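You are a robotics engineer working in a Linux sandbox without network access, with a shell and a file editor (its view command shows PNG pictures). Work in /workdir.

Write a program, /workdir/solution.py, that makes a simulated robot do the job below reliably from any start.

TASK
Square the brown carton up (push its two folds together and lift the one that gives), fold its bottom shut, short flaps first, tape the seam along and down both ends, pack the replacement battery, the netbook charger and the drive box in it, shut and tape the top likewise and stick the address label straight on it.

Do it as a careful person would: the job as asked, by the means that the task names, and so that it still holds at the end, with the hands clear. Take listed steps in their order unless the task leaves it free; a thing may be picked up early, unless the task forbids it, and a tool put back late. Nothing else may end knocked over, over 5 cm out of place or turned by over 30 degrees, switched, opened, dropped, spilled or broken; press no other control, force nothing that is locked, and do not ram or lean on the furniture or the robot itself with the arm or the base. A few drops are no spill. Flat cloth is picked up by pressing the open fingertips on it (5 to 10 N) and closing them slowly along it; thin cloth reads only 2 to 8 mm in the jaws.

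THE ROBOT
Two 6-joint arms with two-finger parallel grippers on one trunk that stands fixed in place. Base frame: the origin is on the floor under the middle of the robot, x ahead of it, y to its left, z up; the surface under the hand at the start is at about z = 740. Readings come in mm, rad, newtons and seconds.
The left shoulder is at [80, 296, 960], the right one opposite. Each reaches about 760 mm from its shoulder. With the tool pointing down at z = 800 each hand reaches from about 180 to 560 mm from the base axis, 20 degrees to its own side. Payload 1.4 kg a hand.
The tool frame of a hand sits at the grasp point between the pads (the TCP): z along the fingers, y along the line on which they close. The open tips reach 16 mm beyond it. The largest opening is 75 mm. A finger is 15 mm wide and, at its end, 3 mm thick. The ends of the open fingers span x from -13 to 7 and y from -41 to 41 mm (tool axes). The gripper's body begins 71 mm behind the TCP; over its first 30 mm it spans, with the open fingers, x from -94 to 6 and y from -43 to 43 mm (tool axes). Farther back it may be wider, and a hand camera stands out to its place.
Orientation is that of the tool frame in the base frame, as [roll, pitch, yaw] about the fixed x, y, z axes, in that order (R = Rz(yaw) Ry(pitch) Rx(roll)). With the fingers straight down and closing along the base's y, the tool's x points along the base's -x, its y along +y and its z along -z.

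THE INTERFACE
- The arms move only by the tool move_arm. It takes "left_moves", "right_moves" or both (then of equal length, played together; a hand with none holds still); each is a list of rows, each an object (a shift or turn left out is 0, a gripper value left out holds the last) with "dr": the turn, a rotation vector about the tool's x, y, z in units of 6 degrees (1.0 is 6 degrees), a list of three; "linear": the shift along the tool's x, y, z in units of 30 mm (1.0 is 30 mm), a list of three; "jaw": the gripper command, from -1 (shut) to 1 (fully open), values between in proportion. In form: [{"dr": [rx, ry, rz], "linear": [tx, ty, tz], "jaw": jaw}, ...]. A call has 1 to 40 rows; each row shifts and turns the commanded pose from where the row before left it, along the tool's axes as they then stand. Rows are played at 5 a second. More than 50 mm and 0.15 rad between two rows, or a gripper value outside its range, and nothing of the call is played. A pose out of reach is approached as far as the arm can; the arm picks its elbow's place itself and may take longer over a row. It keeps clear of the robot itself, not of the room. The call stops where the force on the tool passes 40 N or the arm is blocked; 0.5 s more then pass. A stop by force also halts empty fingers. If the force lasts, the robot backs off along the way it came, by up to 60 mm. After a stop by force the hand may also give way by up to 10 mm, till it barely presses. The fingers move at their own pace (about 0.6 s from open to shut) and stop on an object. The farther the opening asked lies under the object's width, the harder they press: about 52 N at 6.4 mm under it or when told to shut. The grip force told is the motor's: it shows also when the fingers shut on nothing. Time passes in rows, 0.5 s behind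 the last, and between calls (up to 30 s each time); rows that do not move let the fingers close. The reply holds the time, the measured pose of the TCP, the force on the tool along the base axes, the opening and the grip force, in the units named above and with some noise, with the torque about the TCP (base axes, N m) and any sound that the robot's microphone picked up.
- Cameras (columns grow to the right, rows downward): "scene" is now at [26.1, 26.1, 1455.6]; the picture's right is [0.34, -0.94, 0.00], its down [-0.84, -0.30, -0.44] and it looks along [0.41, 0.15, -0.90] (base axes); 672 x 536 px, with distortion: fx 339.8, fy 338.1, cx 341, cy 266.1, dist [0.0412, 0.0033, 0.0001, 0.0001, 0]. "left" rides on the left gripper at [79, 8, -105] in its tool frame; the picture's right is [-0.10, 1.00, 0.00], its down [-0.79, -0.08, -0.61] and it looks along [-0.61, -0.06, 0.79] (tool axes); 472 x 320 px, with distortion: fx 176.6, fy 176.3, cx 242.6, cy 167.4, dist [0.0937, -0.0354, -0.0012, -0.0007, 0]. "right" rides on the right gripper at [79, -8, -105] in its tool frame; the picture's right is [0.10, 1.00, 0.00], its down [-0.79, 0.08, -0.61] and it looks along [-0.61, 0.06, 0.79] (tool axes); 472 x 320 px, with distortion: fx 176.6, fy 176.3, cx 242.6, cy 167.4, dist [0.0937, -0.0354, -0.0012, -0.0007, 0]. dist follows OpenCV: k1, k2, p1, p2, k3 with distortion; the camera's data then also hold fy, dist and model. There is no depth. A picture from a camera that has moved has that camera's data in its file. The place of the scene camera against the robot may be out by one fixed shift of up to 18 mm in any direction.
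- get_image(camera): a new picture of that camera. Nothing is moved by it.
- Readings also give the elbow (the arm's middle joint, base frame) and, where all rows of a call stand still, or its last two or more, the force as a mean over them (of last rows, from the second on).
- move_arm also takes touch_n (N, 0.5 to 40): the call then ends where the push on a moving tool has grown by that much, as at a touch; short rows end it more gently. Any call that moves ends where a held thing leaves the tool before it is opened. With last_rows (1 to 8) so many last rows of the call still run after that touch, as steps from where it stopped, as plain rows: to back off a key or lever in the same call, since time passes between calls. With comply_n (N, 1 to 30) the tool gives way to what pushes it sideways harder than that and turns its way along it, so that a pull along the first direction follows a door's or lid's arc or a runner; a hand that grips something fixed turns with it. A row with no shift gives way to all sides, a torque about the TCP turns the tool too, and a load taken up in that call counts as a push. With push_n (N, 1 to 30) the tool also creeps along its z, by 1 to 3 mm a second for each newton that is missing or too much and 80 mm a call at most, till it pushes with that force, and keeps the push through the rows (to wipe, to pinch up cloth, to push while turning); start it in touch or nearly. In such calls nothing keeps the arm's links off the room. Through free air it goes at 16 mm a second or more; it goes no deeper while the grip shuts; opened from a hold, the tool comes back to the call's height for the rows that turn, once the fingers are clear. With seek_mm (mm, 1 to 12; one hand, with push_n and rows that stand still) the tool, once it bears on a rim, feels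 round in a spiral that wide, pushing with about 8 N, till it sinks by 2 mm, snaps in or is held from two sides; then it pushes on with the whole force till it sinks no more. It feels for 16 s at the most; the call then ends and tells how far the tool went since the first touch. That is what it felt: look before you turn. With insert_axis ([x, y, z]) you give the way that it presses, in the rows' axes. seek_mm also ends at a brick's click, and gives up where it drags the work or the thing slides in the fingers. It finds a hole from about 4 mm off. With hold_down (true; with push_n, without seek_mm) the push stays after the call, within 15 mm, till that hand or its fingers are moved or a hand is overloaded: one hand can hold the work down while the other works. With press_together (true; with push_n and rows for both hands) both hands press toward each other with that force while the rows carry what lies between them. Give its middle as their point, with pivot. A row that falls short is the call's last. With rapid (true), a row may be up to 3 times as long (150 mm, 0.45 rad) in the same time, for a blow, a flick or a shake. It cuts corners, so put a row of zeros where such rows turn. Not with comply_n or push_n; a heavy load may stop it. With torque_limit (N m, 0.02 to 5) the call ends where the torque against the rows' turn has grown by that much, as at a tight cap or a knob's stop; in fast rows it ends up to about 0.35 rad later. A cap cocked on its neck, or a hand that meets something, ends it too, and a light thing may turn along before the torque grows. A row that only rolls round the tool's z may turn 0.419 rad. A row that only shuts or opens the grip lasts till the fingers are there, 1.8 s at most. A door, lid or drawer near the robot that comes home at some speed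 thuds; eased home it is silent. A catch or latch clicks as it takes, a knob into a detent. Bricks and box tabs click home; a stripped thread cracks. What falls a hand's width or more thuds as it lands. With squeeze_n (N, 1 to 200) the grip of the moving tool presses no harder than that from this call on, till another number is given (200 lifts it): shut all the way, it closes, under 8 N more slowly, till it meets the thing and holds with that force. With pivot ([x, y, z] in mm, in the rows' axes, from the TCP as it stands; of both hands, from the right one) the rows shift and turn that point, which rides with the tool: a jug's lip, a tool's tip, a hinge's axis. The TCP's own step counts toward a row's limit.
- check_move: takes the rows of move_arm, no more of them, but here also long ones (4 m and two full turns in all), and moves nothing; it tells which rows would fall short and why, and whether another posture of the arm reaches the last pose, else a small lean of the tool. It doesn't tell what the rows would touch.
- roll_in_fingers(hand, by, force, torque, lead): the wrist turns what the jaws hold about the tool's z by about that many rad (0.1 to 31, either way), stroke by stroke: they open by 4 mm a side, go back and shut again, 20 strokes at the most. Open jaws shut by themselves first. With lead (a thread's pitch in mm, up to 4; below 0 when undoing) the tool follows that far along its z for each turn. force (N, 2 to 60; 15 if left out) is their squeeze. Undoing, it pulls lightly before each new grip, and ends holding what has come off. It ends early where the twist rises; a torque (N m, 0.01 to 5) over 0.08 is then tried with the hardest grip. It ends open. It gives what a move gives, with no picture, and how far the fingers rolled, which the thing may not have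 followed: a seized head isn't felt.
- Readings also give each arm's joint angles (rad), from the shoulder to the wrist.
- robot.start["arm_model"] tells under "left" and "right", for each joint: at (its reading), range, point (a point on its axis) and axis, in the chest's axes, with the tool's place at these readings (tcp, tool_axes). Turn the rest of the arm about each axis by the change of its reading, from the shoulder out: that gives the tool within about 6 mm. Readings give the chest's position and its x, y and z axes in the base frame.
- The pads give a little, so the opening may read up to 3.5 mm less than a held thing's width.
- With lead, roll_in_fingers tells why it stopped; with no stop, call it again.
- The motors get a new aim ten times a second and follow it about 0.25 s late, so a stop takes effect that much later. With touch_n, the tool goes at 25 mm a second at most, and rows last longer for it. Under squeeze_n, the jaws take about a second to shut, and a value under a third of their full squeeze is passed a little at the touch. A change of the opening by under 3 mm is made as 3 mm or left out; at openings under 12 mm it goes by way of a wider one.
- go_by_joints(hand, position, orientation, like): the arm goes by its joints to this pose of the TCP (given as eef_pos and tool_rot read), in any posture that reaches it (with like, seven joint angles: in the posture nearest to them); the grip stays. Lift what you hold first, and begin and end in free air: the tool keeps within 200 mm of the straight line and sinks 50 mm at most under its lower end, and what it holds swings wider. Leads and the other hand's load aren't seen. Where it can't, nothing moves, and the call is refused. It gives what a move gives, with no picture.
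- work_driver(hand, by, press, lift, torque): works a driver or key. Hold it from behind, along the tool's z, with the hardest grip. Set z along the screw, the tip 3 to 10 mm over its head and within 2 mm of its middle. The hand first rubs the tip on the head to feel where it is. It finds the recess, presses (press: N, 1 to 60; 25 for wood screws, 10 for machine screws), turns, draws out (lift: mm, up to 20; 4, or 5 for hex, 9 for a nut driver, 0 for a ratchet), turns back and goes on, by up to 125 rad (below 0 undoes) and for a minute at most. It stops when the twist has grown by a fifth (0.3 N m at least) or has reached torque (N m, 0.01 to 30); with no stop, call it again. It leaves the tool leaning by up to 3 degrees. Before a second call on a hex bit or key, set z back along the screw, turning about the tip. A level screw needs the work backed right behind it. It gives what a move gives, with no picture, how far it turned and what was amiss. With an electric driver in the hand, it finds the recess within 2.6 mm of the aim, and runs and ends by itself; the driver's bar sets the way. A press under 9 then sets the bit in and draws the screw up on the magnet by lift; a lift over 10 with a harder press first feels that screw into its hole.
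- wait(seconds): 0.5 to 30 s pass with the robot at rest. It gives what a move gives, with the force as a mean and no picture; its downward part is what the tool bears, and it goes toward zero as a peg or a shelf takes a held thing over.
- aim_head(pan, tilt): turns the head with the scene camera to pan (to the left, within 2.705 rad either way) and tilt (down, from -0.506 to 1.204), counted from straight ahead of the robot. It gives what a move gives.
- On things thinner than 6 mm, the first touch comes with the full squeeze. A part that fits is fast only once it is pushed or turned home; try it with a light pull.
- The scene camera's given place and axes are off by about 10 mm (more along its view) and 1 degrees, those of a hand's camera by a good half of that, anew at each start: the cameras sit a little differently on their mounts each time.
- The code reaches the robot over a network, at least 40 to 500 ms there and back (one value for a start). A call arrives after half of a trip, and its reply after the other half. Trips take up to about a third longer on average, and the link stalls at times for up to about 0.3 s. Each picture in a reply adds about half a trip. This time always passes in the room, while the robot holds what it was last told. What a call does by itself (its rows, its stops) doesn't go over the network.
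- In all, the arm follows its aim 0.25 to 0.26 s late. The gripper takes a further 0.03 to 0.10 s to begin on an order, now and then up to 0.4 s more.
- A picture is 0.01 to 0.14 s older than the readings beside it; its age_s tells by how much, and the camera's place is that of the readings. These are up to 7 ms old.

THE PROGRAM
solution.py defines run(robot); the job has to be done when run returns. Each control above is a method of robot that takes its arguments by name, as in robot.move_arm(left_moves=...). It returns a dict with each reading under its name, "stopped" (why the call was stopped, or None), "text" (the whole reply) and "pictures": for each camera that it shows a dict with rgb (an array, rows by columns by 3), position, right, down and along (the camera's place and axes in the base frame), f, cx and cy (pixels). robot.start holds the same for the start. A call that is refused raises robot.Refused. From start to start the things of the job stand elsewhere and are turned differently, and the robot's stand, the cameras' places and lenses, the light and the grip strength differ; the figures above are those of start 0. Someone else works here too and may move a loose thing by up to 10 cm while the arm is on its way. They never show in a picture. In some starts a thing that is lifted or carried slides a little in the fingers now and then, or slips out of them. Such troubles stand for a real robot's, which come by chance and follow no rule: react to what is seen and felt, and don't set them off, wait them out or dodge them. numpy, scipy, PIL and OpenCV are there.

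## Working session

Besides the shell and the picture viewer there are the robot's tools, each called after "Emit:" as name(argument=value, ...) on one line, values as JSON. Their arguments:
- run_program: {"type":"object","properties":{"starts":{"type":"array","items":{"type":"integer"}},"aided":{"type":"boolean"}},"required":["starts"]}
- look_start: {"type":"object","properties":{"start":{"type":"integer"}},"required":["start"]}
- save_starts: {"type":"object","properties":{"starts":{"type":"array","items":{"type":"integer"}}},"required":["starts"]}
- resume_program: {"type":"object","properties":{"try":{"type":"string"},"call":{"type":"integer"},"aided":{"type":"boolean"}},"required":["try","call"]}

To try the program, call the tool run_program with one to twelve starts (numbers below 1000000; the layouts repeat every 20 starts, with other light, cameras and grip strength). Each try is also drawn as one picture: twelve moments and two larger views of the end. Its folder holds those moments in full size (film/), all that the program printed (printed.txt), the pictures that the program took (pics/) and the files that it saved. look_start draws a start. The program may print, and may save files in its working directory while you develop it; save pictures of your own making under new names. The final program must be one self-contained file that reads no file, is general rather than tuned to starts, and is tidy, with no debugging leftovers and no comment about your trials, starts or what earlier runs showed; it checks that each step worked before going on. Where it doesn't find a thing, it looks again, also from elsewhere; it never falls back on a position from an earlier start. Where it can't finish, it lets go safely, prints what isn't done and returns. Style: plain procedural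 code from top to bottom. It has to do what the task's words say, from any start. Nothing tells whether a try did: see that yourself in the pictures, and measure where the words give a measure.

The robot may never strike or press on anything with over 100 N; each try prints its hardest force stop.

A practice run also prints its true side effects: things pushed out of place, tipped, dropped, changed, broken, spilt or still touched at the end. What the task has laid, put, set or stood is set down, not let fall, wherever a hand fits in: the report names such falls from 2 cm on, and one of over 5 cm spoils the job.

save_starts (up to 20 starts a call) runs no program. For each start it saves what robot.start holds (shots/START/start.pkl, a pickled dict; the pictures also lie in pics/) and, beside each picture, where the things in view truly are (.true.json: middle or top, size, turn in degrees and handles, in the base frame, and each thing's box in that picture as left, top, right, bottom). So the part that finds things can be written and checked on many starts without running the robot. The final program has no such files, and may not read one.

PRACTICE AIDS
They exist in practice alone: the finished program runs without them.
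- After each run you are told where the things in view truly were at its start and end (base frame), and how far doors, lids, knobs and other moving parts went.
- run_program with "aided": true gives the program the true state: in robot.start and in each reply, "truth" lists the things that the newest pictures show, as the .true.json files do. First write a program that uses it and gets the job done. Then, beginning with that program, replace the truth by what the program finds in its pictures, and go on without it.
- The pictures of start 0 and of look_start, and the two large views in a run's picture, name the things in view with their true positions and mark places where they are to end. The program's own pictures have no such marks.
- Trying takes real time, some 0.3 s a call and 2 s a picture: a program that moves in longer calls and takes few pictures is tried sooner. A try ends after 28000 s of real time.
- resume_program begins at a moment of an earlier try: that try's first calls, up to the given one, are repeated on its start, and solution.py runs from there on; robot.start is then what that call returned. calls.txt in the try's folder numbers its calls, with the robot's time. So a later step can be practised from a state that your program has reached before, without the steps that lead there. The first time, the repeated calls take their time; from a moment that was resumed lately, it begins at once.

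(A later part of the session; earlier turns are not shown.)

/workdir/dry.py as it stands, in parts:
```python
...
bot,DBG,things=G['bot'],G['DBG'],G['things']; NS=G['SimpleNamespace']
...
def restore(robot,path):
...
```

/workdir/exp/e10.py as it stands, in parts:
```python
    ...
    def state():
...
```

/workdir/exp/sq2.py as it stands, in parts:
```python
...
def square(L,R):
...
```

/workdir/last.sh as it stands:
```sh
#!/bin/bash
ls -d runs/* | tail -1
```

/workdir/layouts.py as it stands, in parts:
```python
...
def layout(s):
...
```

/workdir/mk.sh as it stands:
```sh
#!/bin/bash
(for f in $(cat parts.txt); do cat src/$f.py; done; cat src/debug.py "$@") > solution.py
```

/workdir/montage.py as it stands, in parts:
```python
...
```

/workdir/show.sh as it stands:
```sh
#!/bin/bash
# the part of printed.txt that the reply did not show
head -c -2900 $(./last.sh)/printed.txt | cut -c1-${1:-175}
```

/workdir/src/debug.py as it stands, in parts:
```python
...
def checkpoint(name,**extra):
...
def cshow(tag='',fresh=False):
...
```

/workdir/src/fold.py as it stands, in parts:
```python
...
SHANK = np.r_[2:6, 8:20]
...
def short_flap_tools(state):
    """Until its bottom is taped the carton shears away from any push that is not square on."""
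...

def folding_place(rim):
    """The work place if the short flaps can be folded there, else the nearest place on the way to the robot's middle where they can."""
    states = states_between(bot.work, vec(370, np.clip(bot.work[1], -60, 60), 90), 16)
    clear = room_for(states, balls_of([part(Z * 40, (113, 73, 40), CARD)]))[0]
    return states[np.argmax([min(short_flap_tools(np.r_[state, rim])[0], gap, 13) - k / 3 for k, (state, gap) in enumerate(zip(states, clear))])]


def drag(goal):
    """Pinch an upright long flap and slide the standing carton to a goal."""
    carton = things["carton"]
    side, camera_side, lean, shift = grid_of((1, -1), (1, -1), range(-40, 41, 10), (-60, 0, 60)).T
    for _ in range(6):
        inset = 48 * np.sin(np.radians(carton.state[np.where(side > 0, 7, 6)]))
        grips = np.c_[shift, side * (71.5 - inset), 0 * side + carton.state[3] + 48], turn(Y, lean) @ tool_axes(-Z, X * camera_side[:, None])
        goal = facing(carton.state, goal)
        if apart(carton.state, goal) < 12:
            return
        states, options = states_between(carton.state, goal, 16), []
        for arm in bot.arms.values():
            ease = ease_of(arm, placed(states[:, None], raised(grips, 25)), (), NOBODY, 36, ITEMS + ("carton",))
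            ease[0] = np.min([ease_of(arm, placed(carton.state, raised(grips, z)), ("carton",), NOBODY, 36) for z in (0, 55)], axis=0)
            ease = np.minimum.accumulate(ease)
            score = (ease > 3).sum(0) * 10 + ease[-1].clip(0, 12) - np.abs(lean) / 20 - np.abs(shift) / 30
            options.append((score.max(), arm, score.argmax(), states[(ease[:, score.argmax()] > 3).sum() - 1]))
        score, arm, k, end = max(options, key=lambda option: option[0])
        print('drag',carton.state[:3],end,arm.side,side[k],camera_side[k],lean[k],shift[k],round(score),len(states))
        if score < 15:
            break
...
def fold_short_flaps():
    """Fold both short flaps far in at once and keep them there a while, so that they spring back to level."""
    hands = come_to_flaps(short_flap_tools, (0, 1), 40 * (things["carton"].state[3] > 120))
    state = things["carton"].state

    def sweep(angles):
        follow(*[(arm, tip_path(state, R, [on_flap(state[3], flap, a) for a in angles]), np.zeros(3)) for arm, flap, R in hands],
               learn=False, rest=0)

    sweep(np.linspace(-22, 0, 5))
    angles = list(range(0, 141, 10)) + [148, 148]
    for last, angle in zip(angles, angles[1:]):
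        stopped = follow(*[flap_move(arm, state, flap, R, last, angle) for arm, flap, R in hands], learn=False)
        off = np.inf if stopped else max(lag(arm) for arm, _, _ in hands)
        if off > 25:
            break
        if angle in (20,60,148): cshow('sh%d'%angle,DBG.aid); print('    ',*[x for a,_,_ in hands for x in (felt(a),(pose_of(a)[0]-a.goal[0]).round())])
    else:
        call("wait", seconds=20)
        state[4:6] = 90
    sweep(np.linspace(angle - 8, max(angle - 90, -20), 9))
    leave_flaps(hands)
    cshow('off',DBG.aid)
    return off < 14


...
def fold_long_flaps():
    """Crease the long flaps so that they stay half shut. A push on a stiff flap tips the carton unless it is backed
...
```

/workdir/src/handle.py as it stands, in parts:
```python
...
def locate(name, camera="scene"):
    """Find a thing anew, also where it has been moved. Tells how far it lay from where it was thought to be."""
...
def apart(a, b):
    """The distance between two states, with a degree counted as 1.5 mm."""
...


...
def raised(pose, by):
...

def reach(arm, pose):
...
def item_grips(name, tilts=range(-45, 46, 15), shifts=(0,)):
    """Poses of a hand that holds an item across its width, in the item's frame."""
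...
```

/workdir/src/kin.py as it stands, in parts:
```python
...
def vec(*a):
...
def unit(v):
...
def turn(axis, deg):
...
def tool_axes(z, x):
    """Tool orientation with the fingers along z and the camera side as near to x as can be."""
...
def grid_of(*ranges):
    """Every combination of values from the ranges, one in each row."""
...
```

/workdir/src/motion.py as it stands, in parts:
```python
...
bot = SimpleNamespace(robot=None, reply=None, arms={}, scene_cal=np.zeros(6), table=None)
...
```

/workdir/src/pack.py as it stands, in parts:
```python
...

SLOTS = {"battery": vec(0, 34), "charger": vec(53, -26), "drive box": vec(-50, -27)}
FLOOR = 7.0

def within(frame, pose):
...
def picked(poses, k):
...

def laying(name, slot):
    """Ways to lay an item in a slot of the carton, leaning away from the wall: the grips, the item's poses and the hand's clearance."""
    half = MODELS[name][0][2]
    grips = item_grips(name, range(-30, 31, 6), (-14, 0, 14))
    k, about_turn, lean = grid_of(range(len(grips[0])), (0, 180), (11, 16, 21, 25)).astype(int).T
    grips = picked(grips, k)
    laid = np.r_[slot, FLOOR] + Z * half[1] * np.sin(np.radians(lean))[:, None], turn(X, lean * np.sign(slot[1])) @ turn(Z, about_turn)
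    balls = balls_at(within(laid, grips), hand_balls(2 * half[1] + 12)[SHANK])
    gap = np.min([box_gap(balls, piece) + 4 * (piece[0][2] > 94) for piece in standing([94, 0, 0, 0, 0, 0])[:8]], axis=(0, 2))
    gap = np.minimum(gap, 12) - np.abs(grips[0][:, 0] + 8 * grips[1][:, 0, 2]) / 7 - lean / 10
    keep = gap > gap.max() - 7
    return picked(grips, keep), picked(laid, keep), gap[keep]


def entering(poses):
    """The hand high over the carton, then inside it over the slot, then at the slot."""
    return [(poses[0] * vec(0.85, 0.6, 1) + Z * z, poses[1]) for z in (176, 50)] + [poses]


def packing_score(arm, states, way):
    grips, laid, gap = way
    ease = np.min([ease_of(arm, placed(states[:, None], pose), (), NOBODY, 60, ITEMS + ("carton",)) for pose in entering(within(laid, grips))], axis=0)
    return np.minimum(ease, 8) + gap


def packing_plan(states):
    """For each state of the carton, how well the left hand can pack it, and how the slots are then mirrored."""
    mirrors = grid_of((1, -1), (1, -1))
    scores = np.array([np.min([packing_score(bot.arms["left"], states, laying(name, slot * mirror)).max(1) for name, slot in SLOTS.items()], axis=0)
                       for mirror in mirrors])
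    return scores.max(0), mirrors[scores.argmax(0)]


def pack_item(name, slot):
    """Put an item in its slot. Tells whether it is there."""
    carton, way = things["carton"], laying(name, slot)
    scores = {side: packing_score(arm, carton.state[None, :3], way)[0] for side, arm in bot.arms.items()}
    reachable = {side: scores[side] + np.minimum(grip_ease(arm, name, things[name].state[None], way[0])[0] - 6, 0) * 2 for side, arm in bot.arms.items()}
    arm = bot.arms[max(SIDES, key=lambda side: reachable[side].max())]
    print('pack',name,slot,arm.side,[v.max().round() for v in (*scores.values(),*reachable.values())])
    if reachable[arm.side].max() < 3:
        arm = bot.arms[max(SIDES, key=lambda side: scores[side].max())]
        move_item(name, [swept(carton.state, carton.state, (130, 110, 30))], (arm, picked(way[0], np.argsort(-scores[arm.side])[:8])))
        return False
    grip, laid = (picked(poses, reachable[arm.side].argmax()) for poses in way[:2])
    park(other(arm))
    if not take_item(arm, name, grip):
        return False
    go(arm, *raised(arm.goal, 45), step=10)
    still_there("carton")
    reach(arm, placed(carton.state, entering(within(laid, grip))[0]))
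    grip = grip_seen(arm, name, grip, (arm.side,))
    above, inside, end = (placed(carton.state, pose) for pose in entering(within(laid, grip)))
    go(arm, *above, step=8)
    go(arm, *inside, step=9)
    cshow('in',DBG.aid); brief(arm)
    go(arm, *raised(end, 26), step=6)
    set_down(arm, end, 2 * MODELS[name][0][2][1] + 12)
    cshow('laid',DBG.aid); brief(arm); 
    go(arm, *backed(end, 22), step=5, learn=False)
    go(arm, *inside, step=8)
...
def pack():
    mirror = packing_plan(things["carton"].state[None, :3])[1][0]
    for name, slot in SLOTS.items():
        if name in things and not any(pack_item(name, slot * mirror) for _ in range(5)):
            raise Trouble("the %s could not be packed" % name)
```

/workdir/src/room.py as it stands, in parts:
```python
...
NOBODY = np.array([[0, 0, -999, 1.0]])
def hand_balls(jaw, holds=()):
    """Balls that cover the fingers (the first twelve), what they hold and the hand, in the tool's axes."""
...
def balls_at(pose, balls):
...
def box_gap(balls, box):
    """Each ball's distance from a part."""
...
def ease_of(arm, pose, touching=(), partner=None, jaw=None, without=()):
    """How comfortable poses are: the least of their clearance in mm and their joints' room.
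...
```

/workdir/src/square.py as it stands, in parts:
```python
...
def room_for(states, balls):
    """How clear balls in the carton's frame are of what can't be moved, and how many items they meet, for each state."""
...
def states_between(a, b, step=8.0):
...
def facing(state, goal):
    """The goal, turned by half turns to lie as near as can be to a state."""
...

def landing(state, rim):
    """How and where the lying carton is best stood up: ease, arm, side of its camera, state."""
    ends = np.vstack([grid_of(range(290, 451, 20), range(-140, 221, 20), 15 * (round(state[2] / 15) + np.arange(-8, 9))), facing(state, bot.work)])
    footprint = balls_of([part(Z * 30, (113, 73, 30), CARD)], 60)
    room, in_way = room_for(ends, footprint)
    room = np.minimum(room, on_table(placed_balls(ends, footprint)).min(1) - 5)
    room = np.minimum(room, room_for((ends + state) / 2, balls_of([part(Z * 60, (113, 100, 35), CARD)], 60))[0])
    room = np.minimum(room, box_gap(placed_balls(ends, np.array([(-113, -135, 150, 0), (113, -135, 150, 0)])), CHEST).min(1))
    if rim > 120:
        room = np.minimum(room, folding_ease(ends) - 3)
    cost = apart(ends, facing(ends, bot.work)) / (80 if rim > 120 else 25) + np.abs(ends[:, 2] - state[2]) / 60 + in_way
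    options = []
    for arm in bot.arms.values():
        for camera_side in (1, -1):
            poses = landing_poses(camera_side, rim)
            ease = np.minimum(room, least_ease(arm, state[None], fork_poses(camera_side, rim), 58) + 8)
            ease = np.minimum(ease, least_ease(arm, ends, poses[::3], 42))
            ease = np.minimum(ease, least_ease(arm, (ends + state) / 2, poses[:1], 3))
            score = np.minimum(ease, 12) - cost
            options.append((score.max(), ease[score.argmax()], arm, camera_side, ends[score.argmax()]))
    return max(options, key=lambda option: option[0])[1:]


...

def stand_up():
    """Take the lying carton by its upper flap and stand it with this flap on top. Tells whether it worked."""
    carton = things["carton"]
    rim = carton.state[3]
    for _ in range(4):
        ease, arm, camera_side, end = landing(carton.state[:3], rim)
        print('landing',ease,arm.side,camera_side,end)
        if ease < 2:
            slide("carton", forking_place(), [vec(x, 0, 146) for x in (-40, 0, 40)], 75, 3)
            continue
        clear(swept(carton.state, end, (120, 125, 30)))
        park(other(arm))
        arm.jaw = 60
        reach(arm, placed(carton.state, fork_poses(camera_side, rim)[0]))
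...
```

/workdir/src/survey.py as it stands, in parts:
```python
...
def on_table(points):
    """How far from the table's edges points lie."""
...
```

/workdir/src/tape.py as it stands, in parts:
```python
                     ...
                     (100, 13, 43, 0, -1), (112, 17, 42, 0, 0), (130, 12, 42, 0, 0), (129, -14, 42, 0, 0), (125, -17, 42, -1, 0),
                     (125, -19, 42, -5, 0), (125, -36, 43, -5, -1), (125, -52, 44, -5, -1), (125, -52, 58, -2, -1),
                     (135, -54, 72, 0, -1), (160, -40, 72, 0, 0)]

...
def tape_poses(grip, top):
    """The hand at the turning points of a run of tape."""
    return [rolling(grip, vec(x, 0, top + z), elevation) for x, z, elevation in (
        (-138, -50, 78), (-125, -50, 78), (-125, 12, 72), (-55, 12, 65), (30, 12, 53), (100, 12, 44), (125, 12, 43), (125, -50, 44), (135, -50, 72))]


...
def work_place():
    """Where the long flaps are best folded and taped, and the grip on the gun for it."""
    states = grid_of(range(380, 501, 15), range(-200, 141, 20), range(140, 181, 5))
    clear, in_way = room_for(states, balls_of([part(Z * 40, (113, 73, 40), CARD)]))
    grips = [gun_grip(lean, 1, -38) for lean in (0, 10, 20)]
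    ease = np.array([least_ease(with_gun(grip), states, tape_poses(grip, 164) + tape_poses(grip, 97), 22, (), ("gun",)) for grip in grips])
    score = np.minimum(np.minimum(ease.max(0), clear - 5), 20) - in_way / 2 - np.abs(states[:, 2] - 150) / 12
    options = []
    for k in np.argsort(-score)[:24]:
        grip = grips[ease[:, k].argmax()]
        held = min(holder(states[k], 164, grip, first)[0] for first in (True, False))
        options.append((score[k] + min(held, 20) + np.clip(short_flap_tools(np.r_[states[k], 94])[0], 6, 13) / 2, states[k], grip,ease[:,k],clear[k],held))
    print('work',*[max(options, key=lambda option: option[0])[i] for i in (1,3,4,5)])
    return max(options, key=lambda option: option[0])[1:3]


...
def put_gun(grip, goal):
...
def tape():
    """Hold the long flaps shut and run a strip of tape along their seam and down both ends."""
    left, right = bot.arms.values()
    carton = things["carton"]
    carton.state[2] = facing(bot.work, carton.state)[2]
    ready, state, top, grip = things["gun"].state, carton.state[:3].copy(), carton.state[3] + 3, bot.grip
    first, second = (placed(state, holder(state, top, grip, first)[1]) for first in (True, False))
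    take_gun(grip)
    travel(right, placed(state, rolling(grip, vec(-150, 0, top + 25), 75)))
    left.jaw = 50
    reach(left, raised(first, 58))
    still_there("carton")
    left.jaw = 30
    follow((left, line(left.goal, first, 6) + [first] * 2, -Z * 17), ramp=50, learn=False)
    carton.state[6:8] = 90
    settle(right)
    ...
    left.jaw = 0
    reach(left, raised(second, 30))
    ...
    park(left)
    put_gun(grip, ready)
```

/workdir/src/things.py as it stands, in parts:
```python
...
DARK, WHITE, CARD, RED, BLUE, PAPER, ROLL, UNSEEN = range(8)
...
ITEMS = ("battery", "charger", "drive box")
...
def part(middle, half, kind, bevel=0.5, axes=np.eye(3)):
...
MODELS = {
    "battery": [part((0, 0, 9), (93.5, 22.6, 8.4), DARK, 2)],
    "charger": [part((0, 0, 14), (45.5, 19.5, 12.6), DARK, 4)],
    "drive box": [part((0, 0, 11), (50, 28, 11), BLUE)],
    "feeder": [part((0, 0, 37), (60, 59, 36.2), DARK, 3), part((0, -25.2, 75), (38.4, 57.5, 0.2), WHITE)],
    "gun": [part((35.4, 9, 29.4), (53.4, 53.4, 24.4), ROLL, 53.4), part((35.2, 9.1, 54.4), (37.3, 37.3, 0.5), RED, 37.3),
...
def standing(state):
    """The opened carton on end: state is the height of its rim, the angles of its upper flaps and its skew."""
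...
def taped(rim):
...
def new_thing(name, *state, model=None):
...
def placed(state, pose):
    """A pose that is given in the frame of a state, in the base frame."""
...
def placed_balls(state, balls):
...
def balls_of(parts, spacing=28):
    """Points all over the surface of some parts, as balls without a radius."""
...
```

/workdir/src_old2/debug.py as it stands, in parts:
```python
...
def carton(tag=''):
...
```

Emit:
resume_program(try="060_start33", call=570, aided=true)

```text
start 33: the program crashed; ended at 1546 s after 146 calls; force stops 0; side effects: none; picture: runs/061_start33/film.png
truly, at the start (base frame, mm): brown carton middle [249.0, 105.0, 742.0], turned -74.0 degrees; replacement battery middle [371.0, 323.0, 749.0], turned 168.0 degrees; brown carton inside top [211.0, 94.0, 813.0], turned -74.0 degrees; netbook charger middle [498.0, 48.0, 754.0], turned 109.0 degrees; drive box middle [516.0, 206.0, 751.0], turned 175.0 degrees; address label middle [506.0, -178.0, 815.0], turned -98.0 degrees; brown carton back wall middle [287.0, -30.0, 751.0], turned to 178.0 degrees (shut 90.0, open 0.0); brown carton back bottom flap middle [209.0, -52.0, 751.0], turned to 0.0 degrees (shut 90.0, open 0.0); brown carton back top flap middle [366.0, -8.0, 751.0], turned to 0.0 degrees (shut 90.0, open 0.0); brown carton left top flap middle [313.0, 165.0, 748.0], turned to 0.0 degrees (shut 90.0, open 0.0); brown carton front bottom flap middle [171.0, 83.0, 742.0], turned to 0.0 degrees (shut 90.0, open 0.0); brown carton left wall middle [238.0, 143.0, 748.0], turned to 2.0 degrees (shut 90.0, open 0.0); brown carton front top flap middle [328.0, 127.0, 742.0], turned to 0.0 degrees (shut 90.0, open 0.0); brown carton left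 bottom flap middle [164.0, 122.0, 748.0], turned to 0.0 degrees (shut 90.0, open 0.0); label feeder middle [531.0, -182.0, 777.0], turned -98.0 degrees; red tape gun middle [460.0, -357.0, 769.0], turned 2.0 degrees
truly, at the end (base frame, mm): brown carton middle [448.0, 70.0, 787.0], turned -39.0 degrees; replacement battery middle [380.0, -19.0, 756.0], turned 138.0 degrees; brown carton inside top [403.0, 15.0, 748.0], turned -39.0 degrees; netbook charger middle [378.0, 64.0, 761.0], turned 123.0 degrees; drive box middle [459.0, 3.0, 758.0], turned 141.0 degrees; address label middle [506.0, -178.0, 815.0], turned -98.0 degrees; brown carton right top flap middle [463.0, -35.0, 834.0], turned to 81.7 degrees (shut 90.0, open 0.0); brown carton left top flap middle [345.0, 63.0, 834.0], turned to 82.6 degrees (shut 90.0, open 0.0); brown carton back top flap middle [360.0, -42.0, 869.0], turned to 1.8 degrees (shut 90.0, open 0.0); brown carton front top flap middle [448.0, 70.0, 869.0], turned to 1.2 degrees (shut 90.0, open 0.0); brown carton left wall middle [317.0, 85.0, 787.0], turned to 88.7 degrees (shut 90.0, open 0.0); brown carton right wall middle [491.0, -57.0, 787.0], turned to 88.7 degrees (shut 90.0, open 0.0); brown carton back wall middle [360.0, -43.0, 787.0], turned to 91.3 degrees (shut 90.0, open 0.0); brown carton right bottom flap middle [463.0, -35.0, 745.0], turned to 89.8 degrees (shut 90.0, open 0.0); brown carton left bottom flap middle [346.0, 63.0, 745.0], turned to 89.8 degrees (shut 90.0, open 0.0); brown carton back bottom flap middle [382.0, -15.0, 742.0], turned to 90.1 degrees (shut 90.0, open 0.0)
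truly, parts that move: brown carton back wall turns from 90 (shut) to 0 (open) degrees: 178 at the start, 91.3 to 178 on the way, 91.3 at the end; brown carton back bottom flap turns from 90 (shut) to 0 (open) degrees: 0 at the start, 0 to 90.6 on the way, 90.1 at the end; brown carton back top flap turns from 90 (shut) to 0 (open) degrees: 0 at the start, -3.4 to 3.3 on the way, 1.8 at the end; brown carton left top flap turns from 90 (shut) to 0 (open) degrees: 0 at the start, -9.3 to 138.2 on the way, 82.6 at the end; brown carton front bottom flap turns from 90 (shut) to 0 (open) degrees: 0 at the start, 0 to 90.4 on the way, 90.1 at the end; brown carton left wall turns from 90 (shut) to 0 (open) degrees: 2 at the start, 2 to 88.7 on the way, 88.7 at the end; brown carton front top flap turns from 90 (shut) to 0 (open) degrees: 0 at the start, 0 to 1.2 on the way, 1.2 at the end; brown carton left bottom flap turns from 90 (shut) to 0 (open) degrees: 0 at the start, 0 to 92.6 on the way, 89.8 at the end
 p [433.2  54.5 839.6] err [ 2.7 -4.8 12.7] [-1.8 -1.4  0.7] felt [0. 0. 0.] w 54.8
#661 laid c [396.  45. 787.] front [397.0, 117.0] -2.0 n [ -0.  -0. 100.] bbf:90 fbf:90 lbf:89 lw:88 rbf:89
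    l p [439.5  68.3 783.5] err [2.2 1.3 6.6] [ 0.6 -0.8 -0.3] felt [ 0.2 -0.1 -2.1] w 67.8
#665 out c [391.  43. 787.] front [393.0, 115.0] -3.0 n [ -0.  -0. 100.] bbf:90 fbf:90 lbf:89 lw:88 rbf:89
   true in carton [-48.7 -19.4  18. ] 178.0 0
   fit carton scene 0.65 [390.4  49.3 178.4  94.   -3.2  -1.    3.2  -0.6  -0.7]
#669 packed c [391.  43. 787.] front [393.0, 115.0] -3.0 n [ -0.  -0. 100.] bbf:90 fbf:90 lbf:89 lw:88 rbf:89
== checkpoint m call 669
drag [390.4  49.3 178.4] [404.6  20.  140.3] left 1.0 1.0 10.0 0.0 82 7
   fit carton scene 0.65 [391.6  41.4 175.2  94.   -3.2  -1.7  -1.3  -1.1  -1.8]
#681 dragged c [404.  14. 787.] front [449.0, 70.0] -39.0 n [ -0.  -0. 100.] bbf:90 fbf:90 lbf:89 lw:88 rbf:89
    l p [358.  -36.3 882.8] err [-0.5 -0.9 -1.2] [ 0.2 -0.1 -0.3] felt [0. 0. 0.] w 2.7
   fit carton scene 0.69 [404.2  17.5 140.5  94.   -3.4  -1.3   0.7  -0.5  -1.3]
tools 13 [-5.  0. -9.] [ 9. -0. -5.] [ 3. -4. -9.] [ 5.  8. -2.]
   fit carton scene 0.61 0.61 0.56 [406.1  17.5 140.2  94.   -5.5  -1.5   0.4  -1.4  -1.6]
#697 sh20 c [404.  14. 787.] front [448.0, 70.0] -39.0 n [ -0.  -0. 100.] bbf:90 fbf:90 lbf:89 ltf:18 lw:88 rbf:89 rtf:11
     [ 2.7 -1.7 -0.3] [-5.  5. -4.] [-3.8  0.9  1.9] [11. -8. -8.]
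#702 sh60 c [404.  14. 787.] front [448.0, 70.0] -39.0 n [ -0.  -0. 100.] bbf:90 fbf:90 lbf:89 ltf:61 lw:88 rbf:89 rtf:68
     [ 2.3 -2.8 -3.1] [-7.  7. -5.] [-3.3  0.1 -1. ] [ 5. -5. -7.]
#712 sh148 c [404.  14. 787.] front [448.0, 70.0] -39.0 n [ -0.  -0. 100.] bbf:90 btf:3 fbf:90 lbf:89 ltf:138 lw:88 rbf:89 rtf:137
     [-5.2  4.7 -1.2] [ 11. -10.   6.] [ 4.  -0.6 -5.3] [-0.  6. 10.]
  [713] STOP stopped in row 4 (left hand): the arm was blocked (hand on something outside); the commanded pose is now the measured one
#716 off c [404.  14. 787.] front [448.0, 70.0] -39.0 n [ -0.  -0. 100.] bbf:90 fbf:90 lbf:89 ltf:82 lw:88 rbf:89 rtf:81
Traceback (most recent call last):
  File "solution.py", line 2087, in run
    assert fold_short_flaps(); locate('carton'); cshow('short',True); checkpoint('n')
           ~~~~~~~~~~~~~~~~^^
AssertionError
```

```bash
cd /workdir; ./show.sh 150 | sed 's/ n \[.*\]//; s/bbf.*rbf:..//; s/np.float64//g'; D=runs/061_start33; ls $D/*.png | tr '\n' ' '; python -c "
import cv2,numpy as np
D='$D/'; a=[cv2.imread(D+'laid_%s.png'%n) for n in ('bat','cha','dri')]; cv2.imwrite('tmp/a.png',np.hstack(a))"
```

```text
pack battery [ 0. 34.] left [(12.0), (1.0), (12.0), (-366.0)]
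   fit battery left 1.00 [368.6 331.2 167.9]
take battery left 46.0
   fit carton scene 0.70 [392.2  47.4 180.2  94.   -3.4   0.6  -2.9   1.6  -0.5]
   in hand battery ('left',) [1.] [-0.1 -0.   2.   0.  -0.1  0. ]
#590 in c [392.  50. 787.] front [391.0, 121.0] 0.0 
    l p [392.6  27.1 828.2] err [ 0.2 -4.   6.3] [-1.  -0.5  0.2] felt [0. 0. 0.] w 46.0
#596 laid c [392.  50. 787.] front [391.0, 121.0] 0.0 
    l p [391.9  19.5 773. ] err [-0.5 -0.5  1.1] [0.1 0.2 0.1] felt [ 0.1 -0.3 -0.4] w 56.7
#600 out c [392.  50. 787.] front [391.0, 121.0] 0.0 
   true in carton [-2.8 35.6 16. ] 180.0 0
pack charger [ 53. -26.] left [(14.0), (14.0), (14.0), (-522.0)]
   fit charger left 0.89 [551.2 348.4 110.6]
take charger left 39.9
   fit carton scene 0.66 [391.6  50.9 179.   94.   -3.8   0.9  -0.    0.8  -2.7]
   in hand charger ('left',) [0.8] [ 2.2  0.1  3.4 -0.  -1.1  0. ]
#618 in c [392.  50. 787.] front [391.0, 121.0] 0.0 
    l p [345.2  57.8 826.4] err [ 1.3 -2.   3.9] [-0.6 -0.2 -0.6] felt [ 0.  0. -0.] w 39.9
#627 laid c [392.  50. 787.] front [391.0, 121.0] 0.0 
    l p [338.6  65.4 795.9] err [ 3.3 -2.6 23.5] [-0.7 -0.8 -1. ] felt [  4.4   1.4 -12.1] w 50.8
#631 out c [392.  50. 787.] front [391.0, 121.0] 0.0 
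   true in carton [ 47.3 -22.3  21. ] 162.0 0
pack drive box [-50. -27.] left [(13.0), np.flo
runs/061_start33/film.png runs/061_start33/laid_bat.png runs/061_start33/laid_cha.png runs/061_start33/laid_dri.png runs/061_start33/v574_left.png runs/061_start33/v580_scene.png runs/061_start33/v587_left.png runs/061_start33/v605_left.png runs/061_start33/v611_scene.png runs/061_start33/v615_left.png runs/061_start33/v636_left.png runs/061_start33/v644_scene.png runs/061_start33/v651_left.png runs/061_start33/v668_scene.png runs/061_start33/v672_scene.png runs/061_start33/v686_scene.png runs/061_start33/v693_scene.png 
```

View /workdir/tmp/a.png

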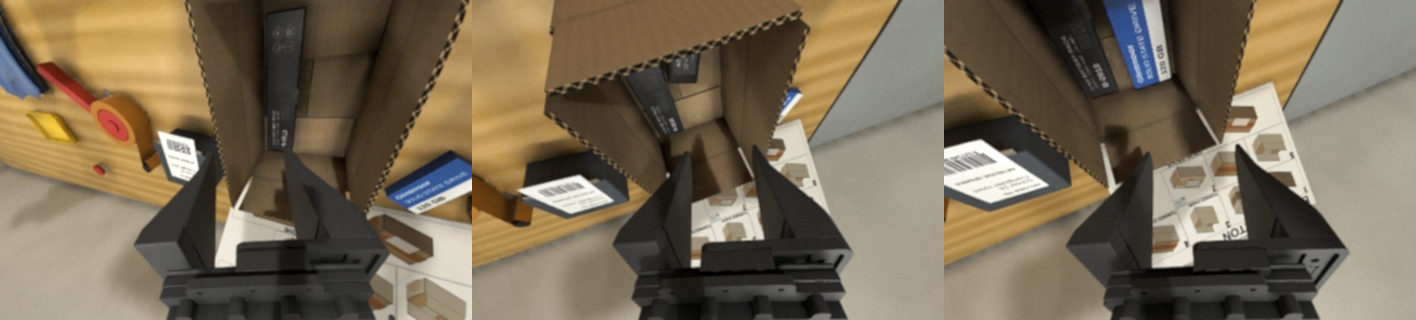

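```bash
cd /workdir; sed -n '/pack drive/,/#661/p' runs/061_start33/printed.txt | sed 's/ n \[.*\]//; s/bbf.*rbf:..//; s/np.float64//g'
```

```text
pack drive box [-50. -27.] left [(13.0), (13.0), (13.0), (-400.0)]
   fit drive box left 0.80 [533.2 248.2 -27.8]
take drive box left 54.8
   fit carton scene 0.62 0.52 0.63 [389.3  49.  179.6  94.   -6.2   1.5  -1.9   0.8  -2.8]
   in hand drive box ('left',) [0.9] [ 1.7  0.  -0.3 -0.1 -0.7  0.6]
#654 in c [394.  46. 787.] front [395.0, 118.0] -2.0 
    l p [433.2  54.5 839.6] err [ 2.7 -4.8 12.7] [-1.8 -1.4  0.7] felt [0. 0. 0.] w 54.8
#661 laid c [396.  45. 787.] front [397.0, 117.0] -2.0 
```

```bash
cd /workdir; export OMP_NUM_THREADS=1 OPENBLAS_NUM_THREADS=1; python - <<'E'
s=open('src/pack.py').read()
s=s.replace("FLOOR = 7.0","FLOOR = 7.5")
s=s.replace('''    gap = np.min([box_gap(balls, piece) + 4 * (piece[0][2] > 94) for piece in standing([94, 0, 0, 0, 0, 0])[:8]], axis=(0, 2))
''','''    gap = ((vec(110, 70) - np.abs(balls[..., :2])).min(-1) - balls[..., 3] + np.interp(balls[..., 2], [94, 164], [0, 5])).min(1)
''')
open('src/pack.py','w').write(s)
s=open('src/fold.py').read()
s=s.replace("angles = list(range(0, 141, 10)) + [148, 148]","angles = list(range(0, 141, 10)) + ([148, 148] if state[3] > 120 else [140])")
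open('src/fold.py','w').write(s)
E
cat > t23.py <<'E'
exec(open('off.py').read()); exec(open('layouts.py').read())
layout(6)
for n in ITEMS:
    g,p,gap=laying(n,SLOTS[n]); H=within(p,g)
    for k in np.argsort(-gap)[:5]:
        b=balls_at(picked(H,k),hand_balls(2*MODELS[n][0][2][1]+12)[SHANK]); d=vec(110,70)-np.abs(b[:,:2])-b[:,3:]
        print(n,len(gap),gap[k].round(),'z',H[1][k][:,2].round(2)*10,'x',H[1][k][:,0].round(2)*10,g[0][k],'gx',d[:,0].min().round(),d[:,0].argmin(),'gy',d[:,1].min().round(),d[:,1].argmin())
for az in (90,120,135,150,170):
    st=grid_of((340,380,420,455),(-80,0,80,160),(az,)).astype(float); t=time.time(); print(az,packing_plan(st)[0].round())
E
python t23.py
```

```text
battery 48 4.0 z [ 0.   3.6 -9.3] x [10.  0.  0.] [ 0.  0. 20.] gx 3.0 15 gy 7.0 5
battery 48 4.0 z [ 0.   3.6 -9.3] x [-10.   0.   0.] [ 0.  0. 20.] gx 3.0 15 gy 7.0 1
battery 48 4.0 z [ 0.   3.6 -9.3] x [-10.   0.   0.] [ 0.  0. 20.] gx 3.0 15 gy 7.0 1
battery 48 4.0 z [ 0.   3.6 -9.3] x [10. -0. -0.] [ 0.  0. 20.] gx 3.0 15 gy 7.0 5
battery 48 4.0 z [ 0.   4.2 -9.1] x [10.  0.  0.] [ 0.  0. 20.] gx 3.0 15 gy 7.0 12
charger 42 10.0 z [ 5.  -3.1 -8.1] x [8.7 1.8 4.7] [-4.   0.  24.8] gx 22.0 12 gy 15.0 1
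charger 42 10.0 z [ 4.1 -3.3 -8.5] x [9.1 1.5 3.8] [-3.3  0.  24.9] gx 7.0 15 gy 14.0 9
charger 42 10.0 z [ 4.1 -3.3 -8.5] x [9.1 1.5 3.8] [ 3.3  0.  24.9] gx 7.0 15 gy 14.0 9
charger 42 10.0 z [ 5.  -3.1 -8.1] x [8.7 1.8 4.7] [ 4.   0.  24.8] gx 22.0 12 gy 15.0 1
charger 42 8.0 z [ 4.1 -3.3 -8.5] x [9.1 1.5 3.8] [17.3  0.  24.9] gx 19.0 12 gy 14.0 9
drive box 38 6.0 z [-5.  -3.7 -7.8] x [-8.7  2.1  4.5] [-4.   0.  21.6] gx 19.0 12 gy 7.0 15
drive box 38 6.0 z [-5.  -3.7 -7.8] x [-8.7  2.1  4.5] [ 4.   0.  21.6] gx 19.0 12 gy 7.0 15
drive box 38 5.0 z [-4.1 -3.3 -8.5] x [ 9.1 -1.5 -3.8] [ 3.3  0.  21.7] gx 6.0 10 gy 4.0 11
drive box 38 5.0 z [-4.1 -3.3 -8.5] x [ 9.1 -1.5 -3.8] [-3.3  0.  21.7] gx 6.0 10 gy 4.0 11
drive box 38 4.0 z [-4.1 -3.9 -8.3] x [-9.1  1.7  3.7] [ 3.3  0.  21.7] gx 10.0 15 gy 7.0 2
90 [-72. -59.   6.   7. -71. -57.   3.   3. -80. -66. -56. -54. -93. -85. -69. -63.]
120 [ -90.  -70.    9.   11. -107.  -82.  -46.    7. -103.  -79.  -71.  -55. -111.  -92.  -75.  -63.]
135 [ -88.  -89.  -52.   12. -111.  -87.  -61.   10. -116.  -88.  -85.  -47. -121. -107.  -82.  -62.]
150 [ -82.  -64.  -52.  -45.  -96.  -84.  -65.  -51. -102.  -84.  -88.  -61. -109. -108.  -87.  -86.]
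170 [-64. -66.  11.  12. -71. -73. -47. -46. -92. -79. -65. -59. -97. -87. -80. -86.]
```

```bash
cd /workdir; export OMP_NUM_THREADS=1 OPENBLAS_NUM_THREADS=1; cat > t23.py <<'E'
exec(open('off.py').read()); exec(open('layouts.py').read())
layout(6)
def E(st,pose): return ease_of(L,placed(st[:,None],pose),(),NOBODY,60,ITEMS+('carton',))
for az in (90,120,150,170):
  st=grid_of((340,380,420,455),(0,80),(az,)).astype(float)
  for n,slot in (('charger',vec(53,26)),('charger',vec(53,-26)),('drive box',vec(50,27)),('drive box',vec(50,-27))):
    g,p,gap=laying(n,slot); H=within(p,g)
    print(az,n[:3],slot,*[(np.minimum(E(st,raised(H,z)),8)+gap).max(1).round().astype(int) for z in (0,50)],E(st,(np.array([[0,0,200.]]*2),np.array([tool_axes(-Z,X),tool_axes(-Z,-X)]))).max(1).round().astype(int) if slot[1]==26 else '')
E
python t23.py
```

```text
90 cha [53. 26.] [ 15  18 -46  18 -54  15 -57  11] [  7  18 -58  15 -55   8 -68   5] [ 11  24 -50  18 -61  10 -57   6]
90 cha [ 53. -26.] [18 18 18 18 18 18 18 18] [18 18 18 18 18 18 18 18] 
90 dri [50. 27.] [  3  12 -56  12 -59   9 -70   5] [-58  11 -57   5 -60   2 -85 -53] 
90 dri [ 50. -27.] [14 14 14 14 14 14 14 14] [14 14 14 14 14 14 12 14] 
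120 cha [53. 26.] [ 15  18 -47  16 -64  12 -86 -65] [ 10  18 -61  15 -72 -50 -89 -73] [  7  22 -58  15 -69   4 -89 -70]
120 cha [ 53. -26.] [ 18  18  18  18  13  18 -59  18] [ 17  18  15  18 -54  18 -63  18] 
120 dri [50. 27.] [ 11  12 -70  11 -74 -53 -87 -73] [-50  11 -78   5 -79 -65 -90 -76] 
120 dri [ 50. -27.] [ 12  14  11  14   6  14 -64  12] [ 11  14  11  14 -60  12 -68  12] 
150 cha [53. 26.] [ 18  18  15  18 -56  15 -75 -53] [ 18  18  12  18 -64  11 -79 -68] [  8  21 -59  14 -70   2 -91 -70]
150 cha [ 53. -26.] [ 15  18 -46  18 -62  15 -82 -50] [  9  18 -59  15 -70   9 -86 -67] 
150 dri [50. 27.] [ 12  14  11  12 -60  11 -82 -65] [ 12  12   6  11 -68   4 -85 -73] 
150 dri [ 50. -27.] [  9  13 -62  12 -70  11 -92 -64] [-52  12 -77  11 -76 -49 -96 -72] 
170 cha [53. 26.] [ 18  18  18  18  17  18 -53  15] [ 18  18  18  18  15  18 -57  12] [ 10  22 -54  15 -69   3 -88 -70]
170 cha [ 53. -26.] [ 15  18 -50  16 -65  13 -86 -64] [-44  17 -63  15 -73 -49 -86 -72] 
170 dri [50. 27.] [ 14  14  14  14  12  12 -58  11] [ 14  14  12  14  11  12 -62   6] 
170 dri [ 50. -27.] [  3  12 -73  11 -76 -50 -82 -71] [-58  11 -73   5 -78 -62 -86 -79] 
```

```bash
cd /workdir; export OMP_NUM_THREADS=1 OPENBLAS_NUM_THREADS=1; python - <<'E'
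s=open('src/pack.py').read()
s=s.replace('SLOTS = {"battery": vec(0, 34), "charger": vec(53, -26), "drive box": vec(-50, -27)}','SLOTS = {"battery": vec(0, 37), "charger": vec(53, -18), "drive box": vec(-50, -23)}')
a=s.index('def laying'); b=s.index('def packing_plan')
s=s[:a]+'''def laying(name, slot):
    """Ways to lay an item in a slot of the carton, leaning away from the wall: the grips, the item's poses and the hand's clearance."""
    half = MODELS[name][0][2]
    grips = item_grips(name, range(-30, 31, 6), (0,) if name == "battery" else range(-26, 27, 13))
    k, about_turn, lean = grid_of(range(len(grips[0])), (0, 180), range(5, 26, 5)).astype(int).T
    grips = picked(grips, k)
    laid = np.r_[slot, FLOOR] + Z * half[1] * np.sin(np.radians(lean))[:, None], turn(X, lean * np.sign(slot[1])) @ turn(Z, about_turn)
    balls = balls_at(within(laid, grips), hand_balls(2 * half[1] + 12)[SHANK])
    gap = ((vec(110, 70) - np.abs(balls[..., :2])).min(-1) - balls[..., 3] + np.interp(balls[..., 2], [94, 164], [0, 5])).min(1)
    gap = np.minimum(gap, 12) - np.abs(grips[0][:, 0] + 8 * grips[1][:, 0, 2]) / 12 - lean / 12
    keep = gap > gap.max() - 6
    return picked(grips, keep), picked(laid, keep), gap[keep]


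def entering(arm, state, name, laid, grip):
    """The hand high over the carton, where it leans to its shoulder to reach, then inside it over the slot, then at the slot."""
    outward = unit((state[..., :3] - vec(80, 296 if arm.side == "left" else -296, 0)) * vec(1, 1, 0))
    origin, axes = placed(state, (laid[0] * vec(0.5, 0.5, 0), laid[1]))
    axes = turn(np.cross(outward, Z), 18.0) @ axes
    over = origin + Z * (182 + np.abs(axes[..., 2, :]) @ (MODELS[name][0][2] * vec(1, 1, 0)))[..., None], axes
    inside = laid[0] * vec(0.9, 0.7, 1) + Z * 55, laid[1]
    return [within(pose, grip) for pose in (over, placed(state, inside), placed(state, laid))]


def packing_score(arm, states, name, way):
    grips, laid, gap = way
    ease = np.min([ease_of(arm, pose, (), NOBODY, 60, ITEMS + ("carton",)) for pose in entering(arm, states[:, None], name, laid, grips)], axis=0)
    return np.minimum(ease, 8) + gap


'''+s[b:]
s=s.replace('packing_score(bot.arms["left"], states, laying(name, slot * mirror))','packing_score(bot.arms["left"], states, name, laying(name, slot * mirror))')
s=s.replace('packing_score(arm, carton.state[None, :3], way)','packing_score(arm, carton.state[None, :3], name, way)')
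s=s.replace('reach(arm, placed(carton.state, entering(within(laid, grip))[0]))','reach(arm, entering(arm, carton.state[:3], name, laid, grip)[0])')
s=s.replace('above, inside, end = (placed(carton.state, pose) for pose in entering(within(laid, grip)))','above, inside, end = entering(arm, carton.state[:3], name, laid, grip)')
open('src/pack.py','w').write(s)
E
cat > t23.py <<'E'
exec(open('off.py').read()); exec(open('layouts.py').read())
layout(6)
for n in ITEMS:
    g,p,gap=laying(n,SLOTS[n]); print(n,len(gap),gap.max())
for az in (90,105,120,135,150,170):
    st=grid_of((340,380,420,455),(-40,20,80,140),(az,)).astype(float); t=time.time(); print(az,packing_plan(st)[0].round().astype(int),'t%.1f'%(time.time()-t))
E
python t23.py
```

```text
battery 16 4.094982107970303
charger 56 10.75
drive box 54 5.775437391699048
90 [-49  11  12  12 -59  11  11  12 -57   2  12  12 -68   3   9  12] t0.3
105 [  9  12  12  12 -63  10  12  12 -77 -66  11  11 -73 -64 -55  11] t0.3
120 [ 11  11  12  12 -60  11  12  12 -75 -50  11  12 -95 -71 -55  10] t0.2
135 [   9   11   11   11  -62   11   11   12  -79  -54   11   12 -100  -66    9   11] t0.2
150 [  9  11  11  11 -58  11  11  11 -73 -53  11  11 -97 -68 -54  11] t0.2
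170 [-48  12  12  11 -66  10  12  12 -74 -58  11  11 -79 -71   7  11] t0.2
```

```bash
cd /workdir; export OMP_NUM_THREADS=1 OPENBLAS_NUM_THREADS=1; python - <<'E'
s=open('src/pack.py').read()
s=s.replace('''def pack_item(''','''def packing_place():
    """Where the upright carton can be packed and its short flaps folded."""
    states = grid_of(range(340, 441, 20), range(0, 161, 20), range(105, 151, 15))
    footprint = balls_of([part(Z * 40, (113, 73, 40), CARD)])
    clear, in_way = room_for(states, footprint)
    ease = np.min([packing_plan(states + shift)[0] for shift in (vec(0, 0, 0), vec(15, -15, 0))] + [
        clear - 15, on_table(placed_balls(states, footprint)).min(1)], axis=0)
    score = np.minimum(ease, 11) - 2 * in_way - apart(states, bot.work) / 40
    return states[max(np.argsort(-score)[:12], key=lambda k: score[k] + min(short_flap_tools(np.r_[states[k], 94])[0], 20) / 2)]


def pack_item(''')
s=s.replace('''    mirror = packing_plan(things["carton"].state[None, :3])[1][0]
''','''    carton = things["carton"]
    if packing_plan(carton.state[None, :3])[0][0] < 9:
        drag(packing_place())
    mirror = packing_plan(carton.state[None, :3])[1][0]
''')
open('src/pack.py','w').write(s)
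s=open('src/square.py').read()
s=s.replace('''def landing(state, rim):
    """How and where the lying carton is best stood up: ease, arm, side of its camera, state."""''','''def landing(state, rim, wish):
    """How and where the lying carton is best stood up, near a wished state: ease, arm, side of its camera, state."""''')
s=s.replace("15 * (round(state[2] / 15) + np.arange(-8, 9))), facing(state, bot.work)])","15 * (round(state[2] / 15) + np.arange(-8, 9))), facing(state, wish)])")
s=s.replace("cost = apart(ends, facing(ends, bot.work)) / (80 if rim > 120 else 25)","cost = apart(ends, facing(ends, wish)) / (80 if rim > 120 else 12)")
s=s.replace("landing(carton.state[:3], rim)","landing(carton.state[:3], rim, wish)").replace("def stand_up():","def stand_up(wish):")
open('src/square.py','w').write(s)
s=open('src/fold.py').read()
a=s.index('def folding_place'); b=s.index('def drag(')
s=s[:a]+'''def folding_place(rim):
    """A place on the way from the work place to the robot's middle where the short flaps can be folded."""
    states = states_between(bot.work, vec(370, np.clip(bot.work[1], -60, 60), 90), 16)
    clear = room_for(states, balls_of([part(Z * 40, (113, 73, 40), CARD)]))[0]
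    return states[np.argmax([min(short_flap_tools(np.r_[state, rim])[0], gap, 16) - k / 3 for k, (state, gap) in enumerate(zip(states, clear))])]


'''+s[b:]
open('src/fold.py','w').write(s)
s=open('src/tape.py').read()
s=s.replace(" + np.clip(short_flap_tools(np.r_[states[k], 94])[0], 6, 13) / 2","")
s=s.replace("(125, -36, 43, -5, -1), (125, -52, 44, -5, -1), (125, -52, 58, -2, -1),\n                     (135, -54, 72, 0, -1)","(125, -38, 43, -5, -1), (125, -58, 44, -5, -1), (125, -58, 58, -2, -1),\n                     (135, -58, 72, 0, -1)")
s=s.replace("(125, -50, 44), (135, -50, 72))]","(125, -58, 44), (135, -58, 72))]")
s=s.replace("""    put_gun(grip, ready)
""","""    new_thing("carton", *state, model=taped(top - 3))
    put_gun(grip, ready)
    locate("carton")
""")
open('src/tape.py','w').write(s)
E
cat > exp/f8.py <<'E'
def run(robot):
    L,R,_=restore(robot,'060_start33/ck_l'); DBG.aid=True
    drag(packing_place()); pack(); locate('carton'); cshow('packed',True); checkpoint('m')
    assert fold_short_flaps(); locate('carton'); cshow('short',True); checkpoint('n')
    assert fold_long_flaps(); locate('carton'); cshow('long',True); checkpoint('o')
E
./mk.sh exp/f8.py; python dry.py | sed 's/np.float64//g' | grep -v '^     \['
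```

```text
drag [392.3  47.6 180. ] [380.  40. 135.] left -1.0 1.0 0.0 0.0 82 7
   !! 574 ['go', 'drag', 'run'] ['l'] margin -0 trunk 99 arms 99 fixed 99 [ 32.  51.  41.  88.  91. -11.]
   !! 575 ['travel', 'park', 'locate'] ['l'] margin 0 trunk 99 arms 99 fixed 99 [-54.  -0.  72.  68.  90.  -0.]
pack battery [ 0. 37.] left [(12.0), (-78.0), (12.0), (-460.0)]
take battery left 44.2
   true in carton [ 206.5 -193.7    9. ] 168.0 0
pack charger [ 53. -18.] left [(13.0), (19.0), (13.0), (-435.0)]
take charger left 38.0
   true in carton [  91.2 -333.    14. ] 110.0 0
pack drive box [-50. -23.] left [(11.0), (14.0), (11.0), (-386.0)]
take drive box left 55.0
   true in carton [  32.5 -248.9   11. ] 152.0 0
tools 18 [-5.  0. -9.] [ 9. -0. -5.] [ 4. -3. -9.] [-7.  4. -5.]
drag [380.  40. 135.] [425.  20. 170.] right 1.0 1.0 0.0 0.0 82 7
   !! 642 ['go', 'drag', 'come_to_flaps'] ['r'] margin 2 trunk 99 arms 99 fixed 96 [30. 48. 47. 86. 89. 41.]
   !! 643 ['travel', 'park', 'locate'] ['r'] margin 2 trunk 99 arms 99 fixed 99 [-54.  -0.  72.  68.  90.  -0.]
tools 29 [ 0.  7. -7.] [ 9. -4. -4.] [-0. -7. -7.] [10. -0.  0.]
dry end, calls 688 cpu 8
```

```bash
cd /workdir; sed -i 's/placed(states\[:, None\], raised(grips, 25))/placed(states[:, None], raised(grips, 42))/' src/fold.py; ./mk.sh exp/f8.py
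```

```text
(no output)
```

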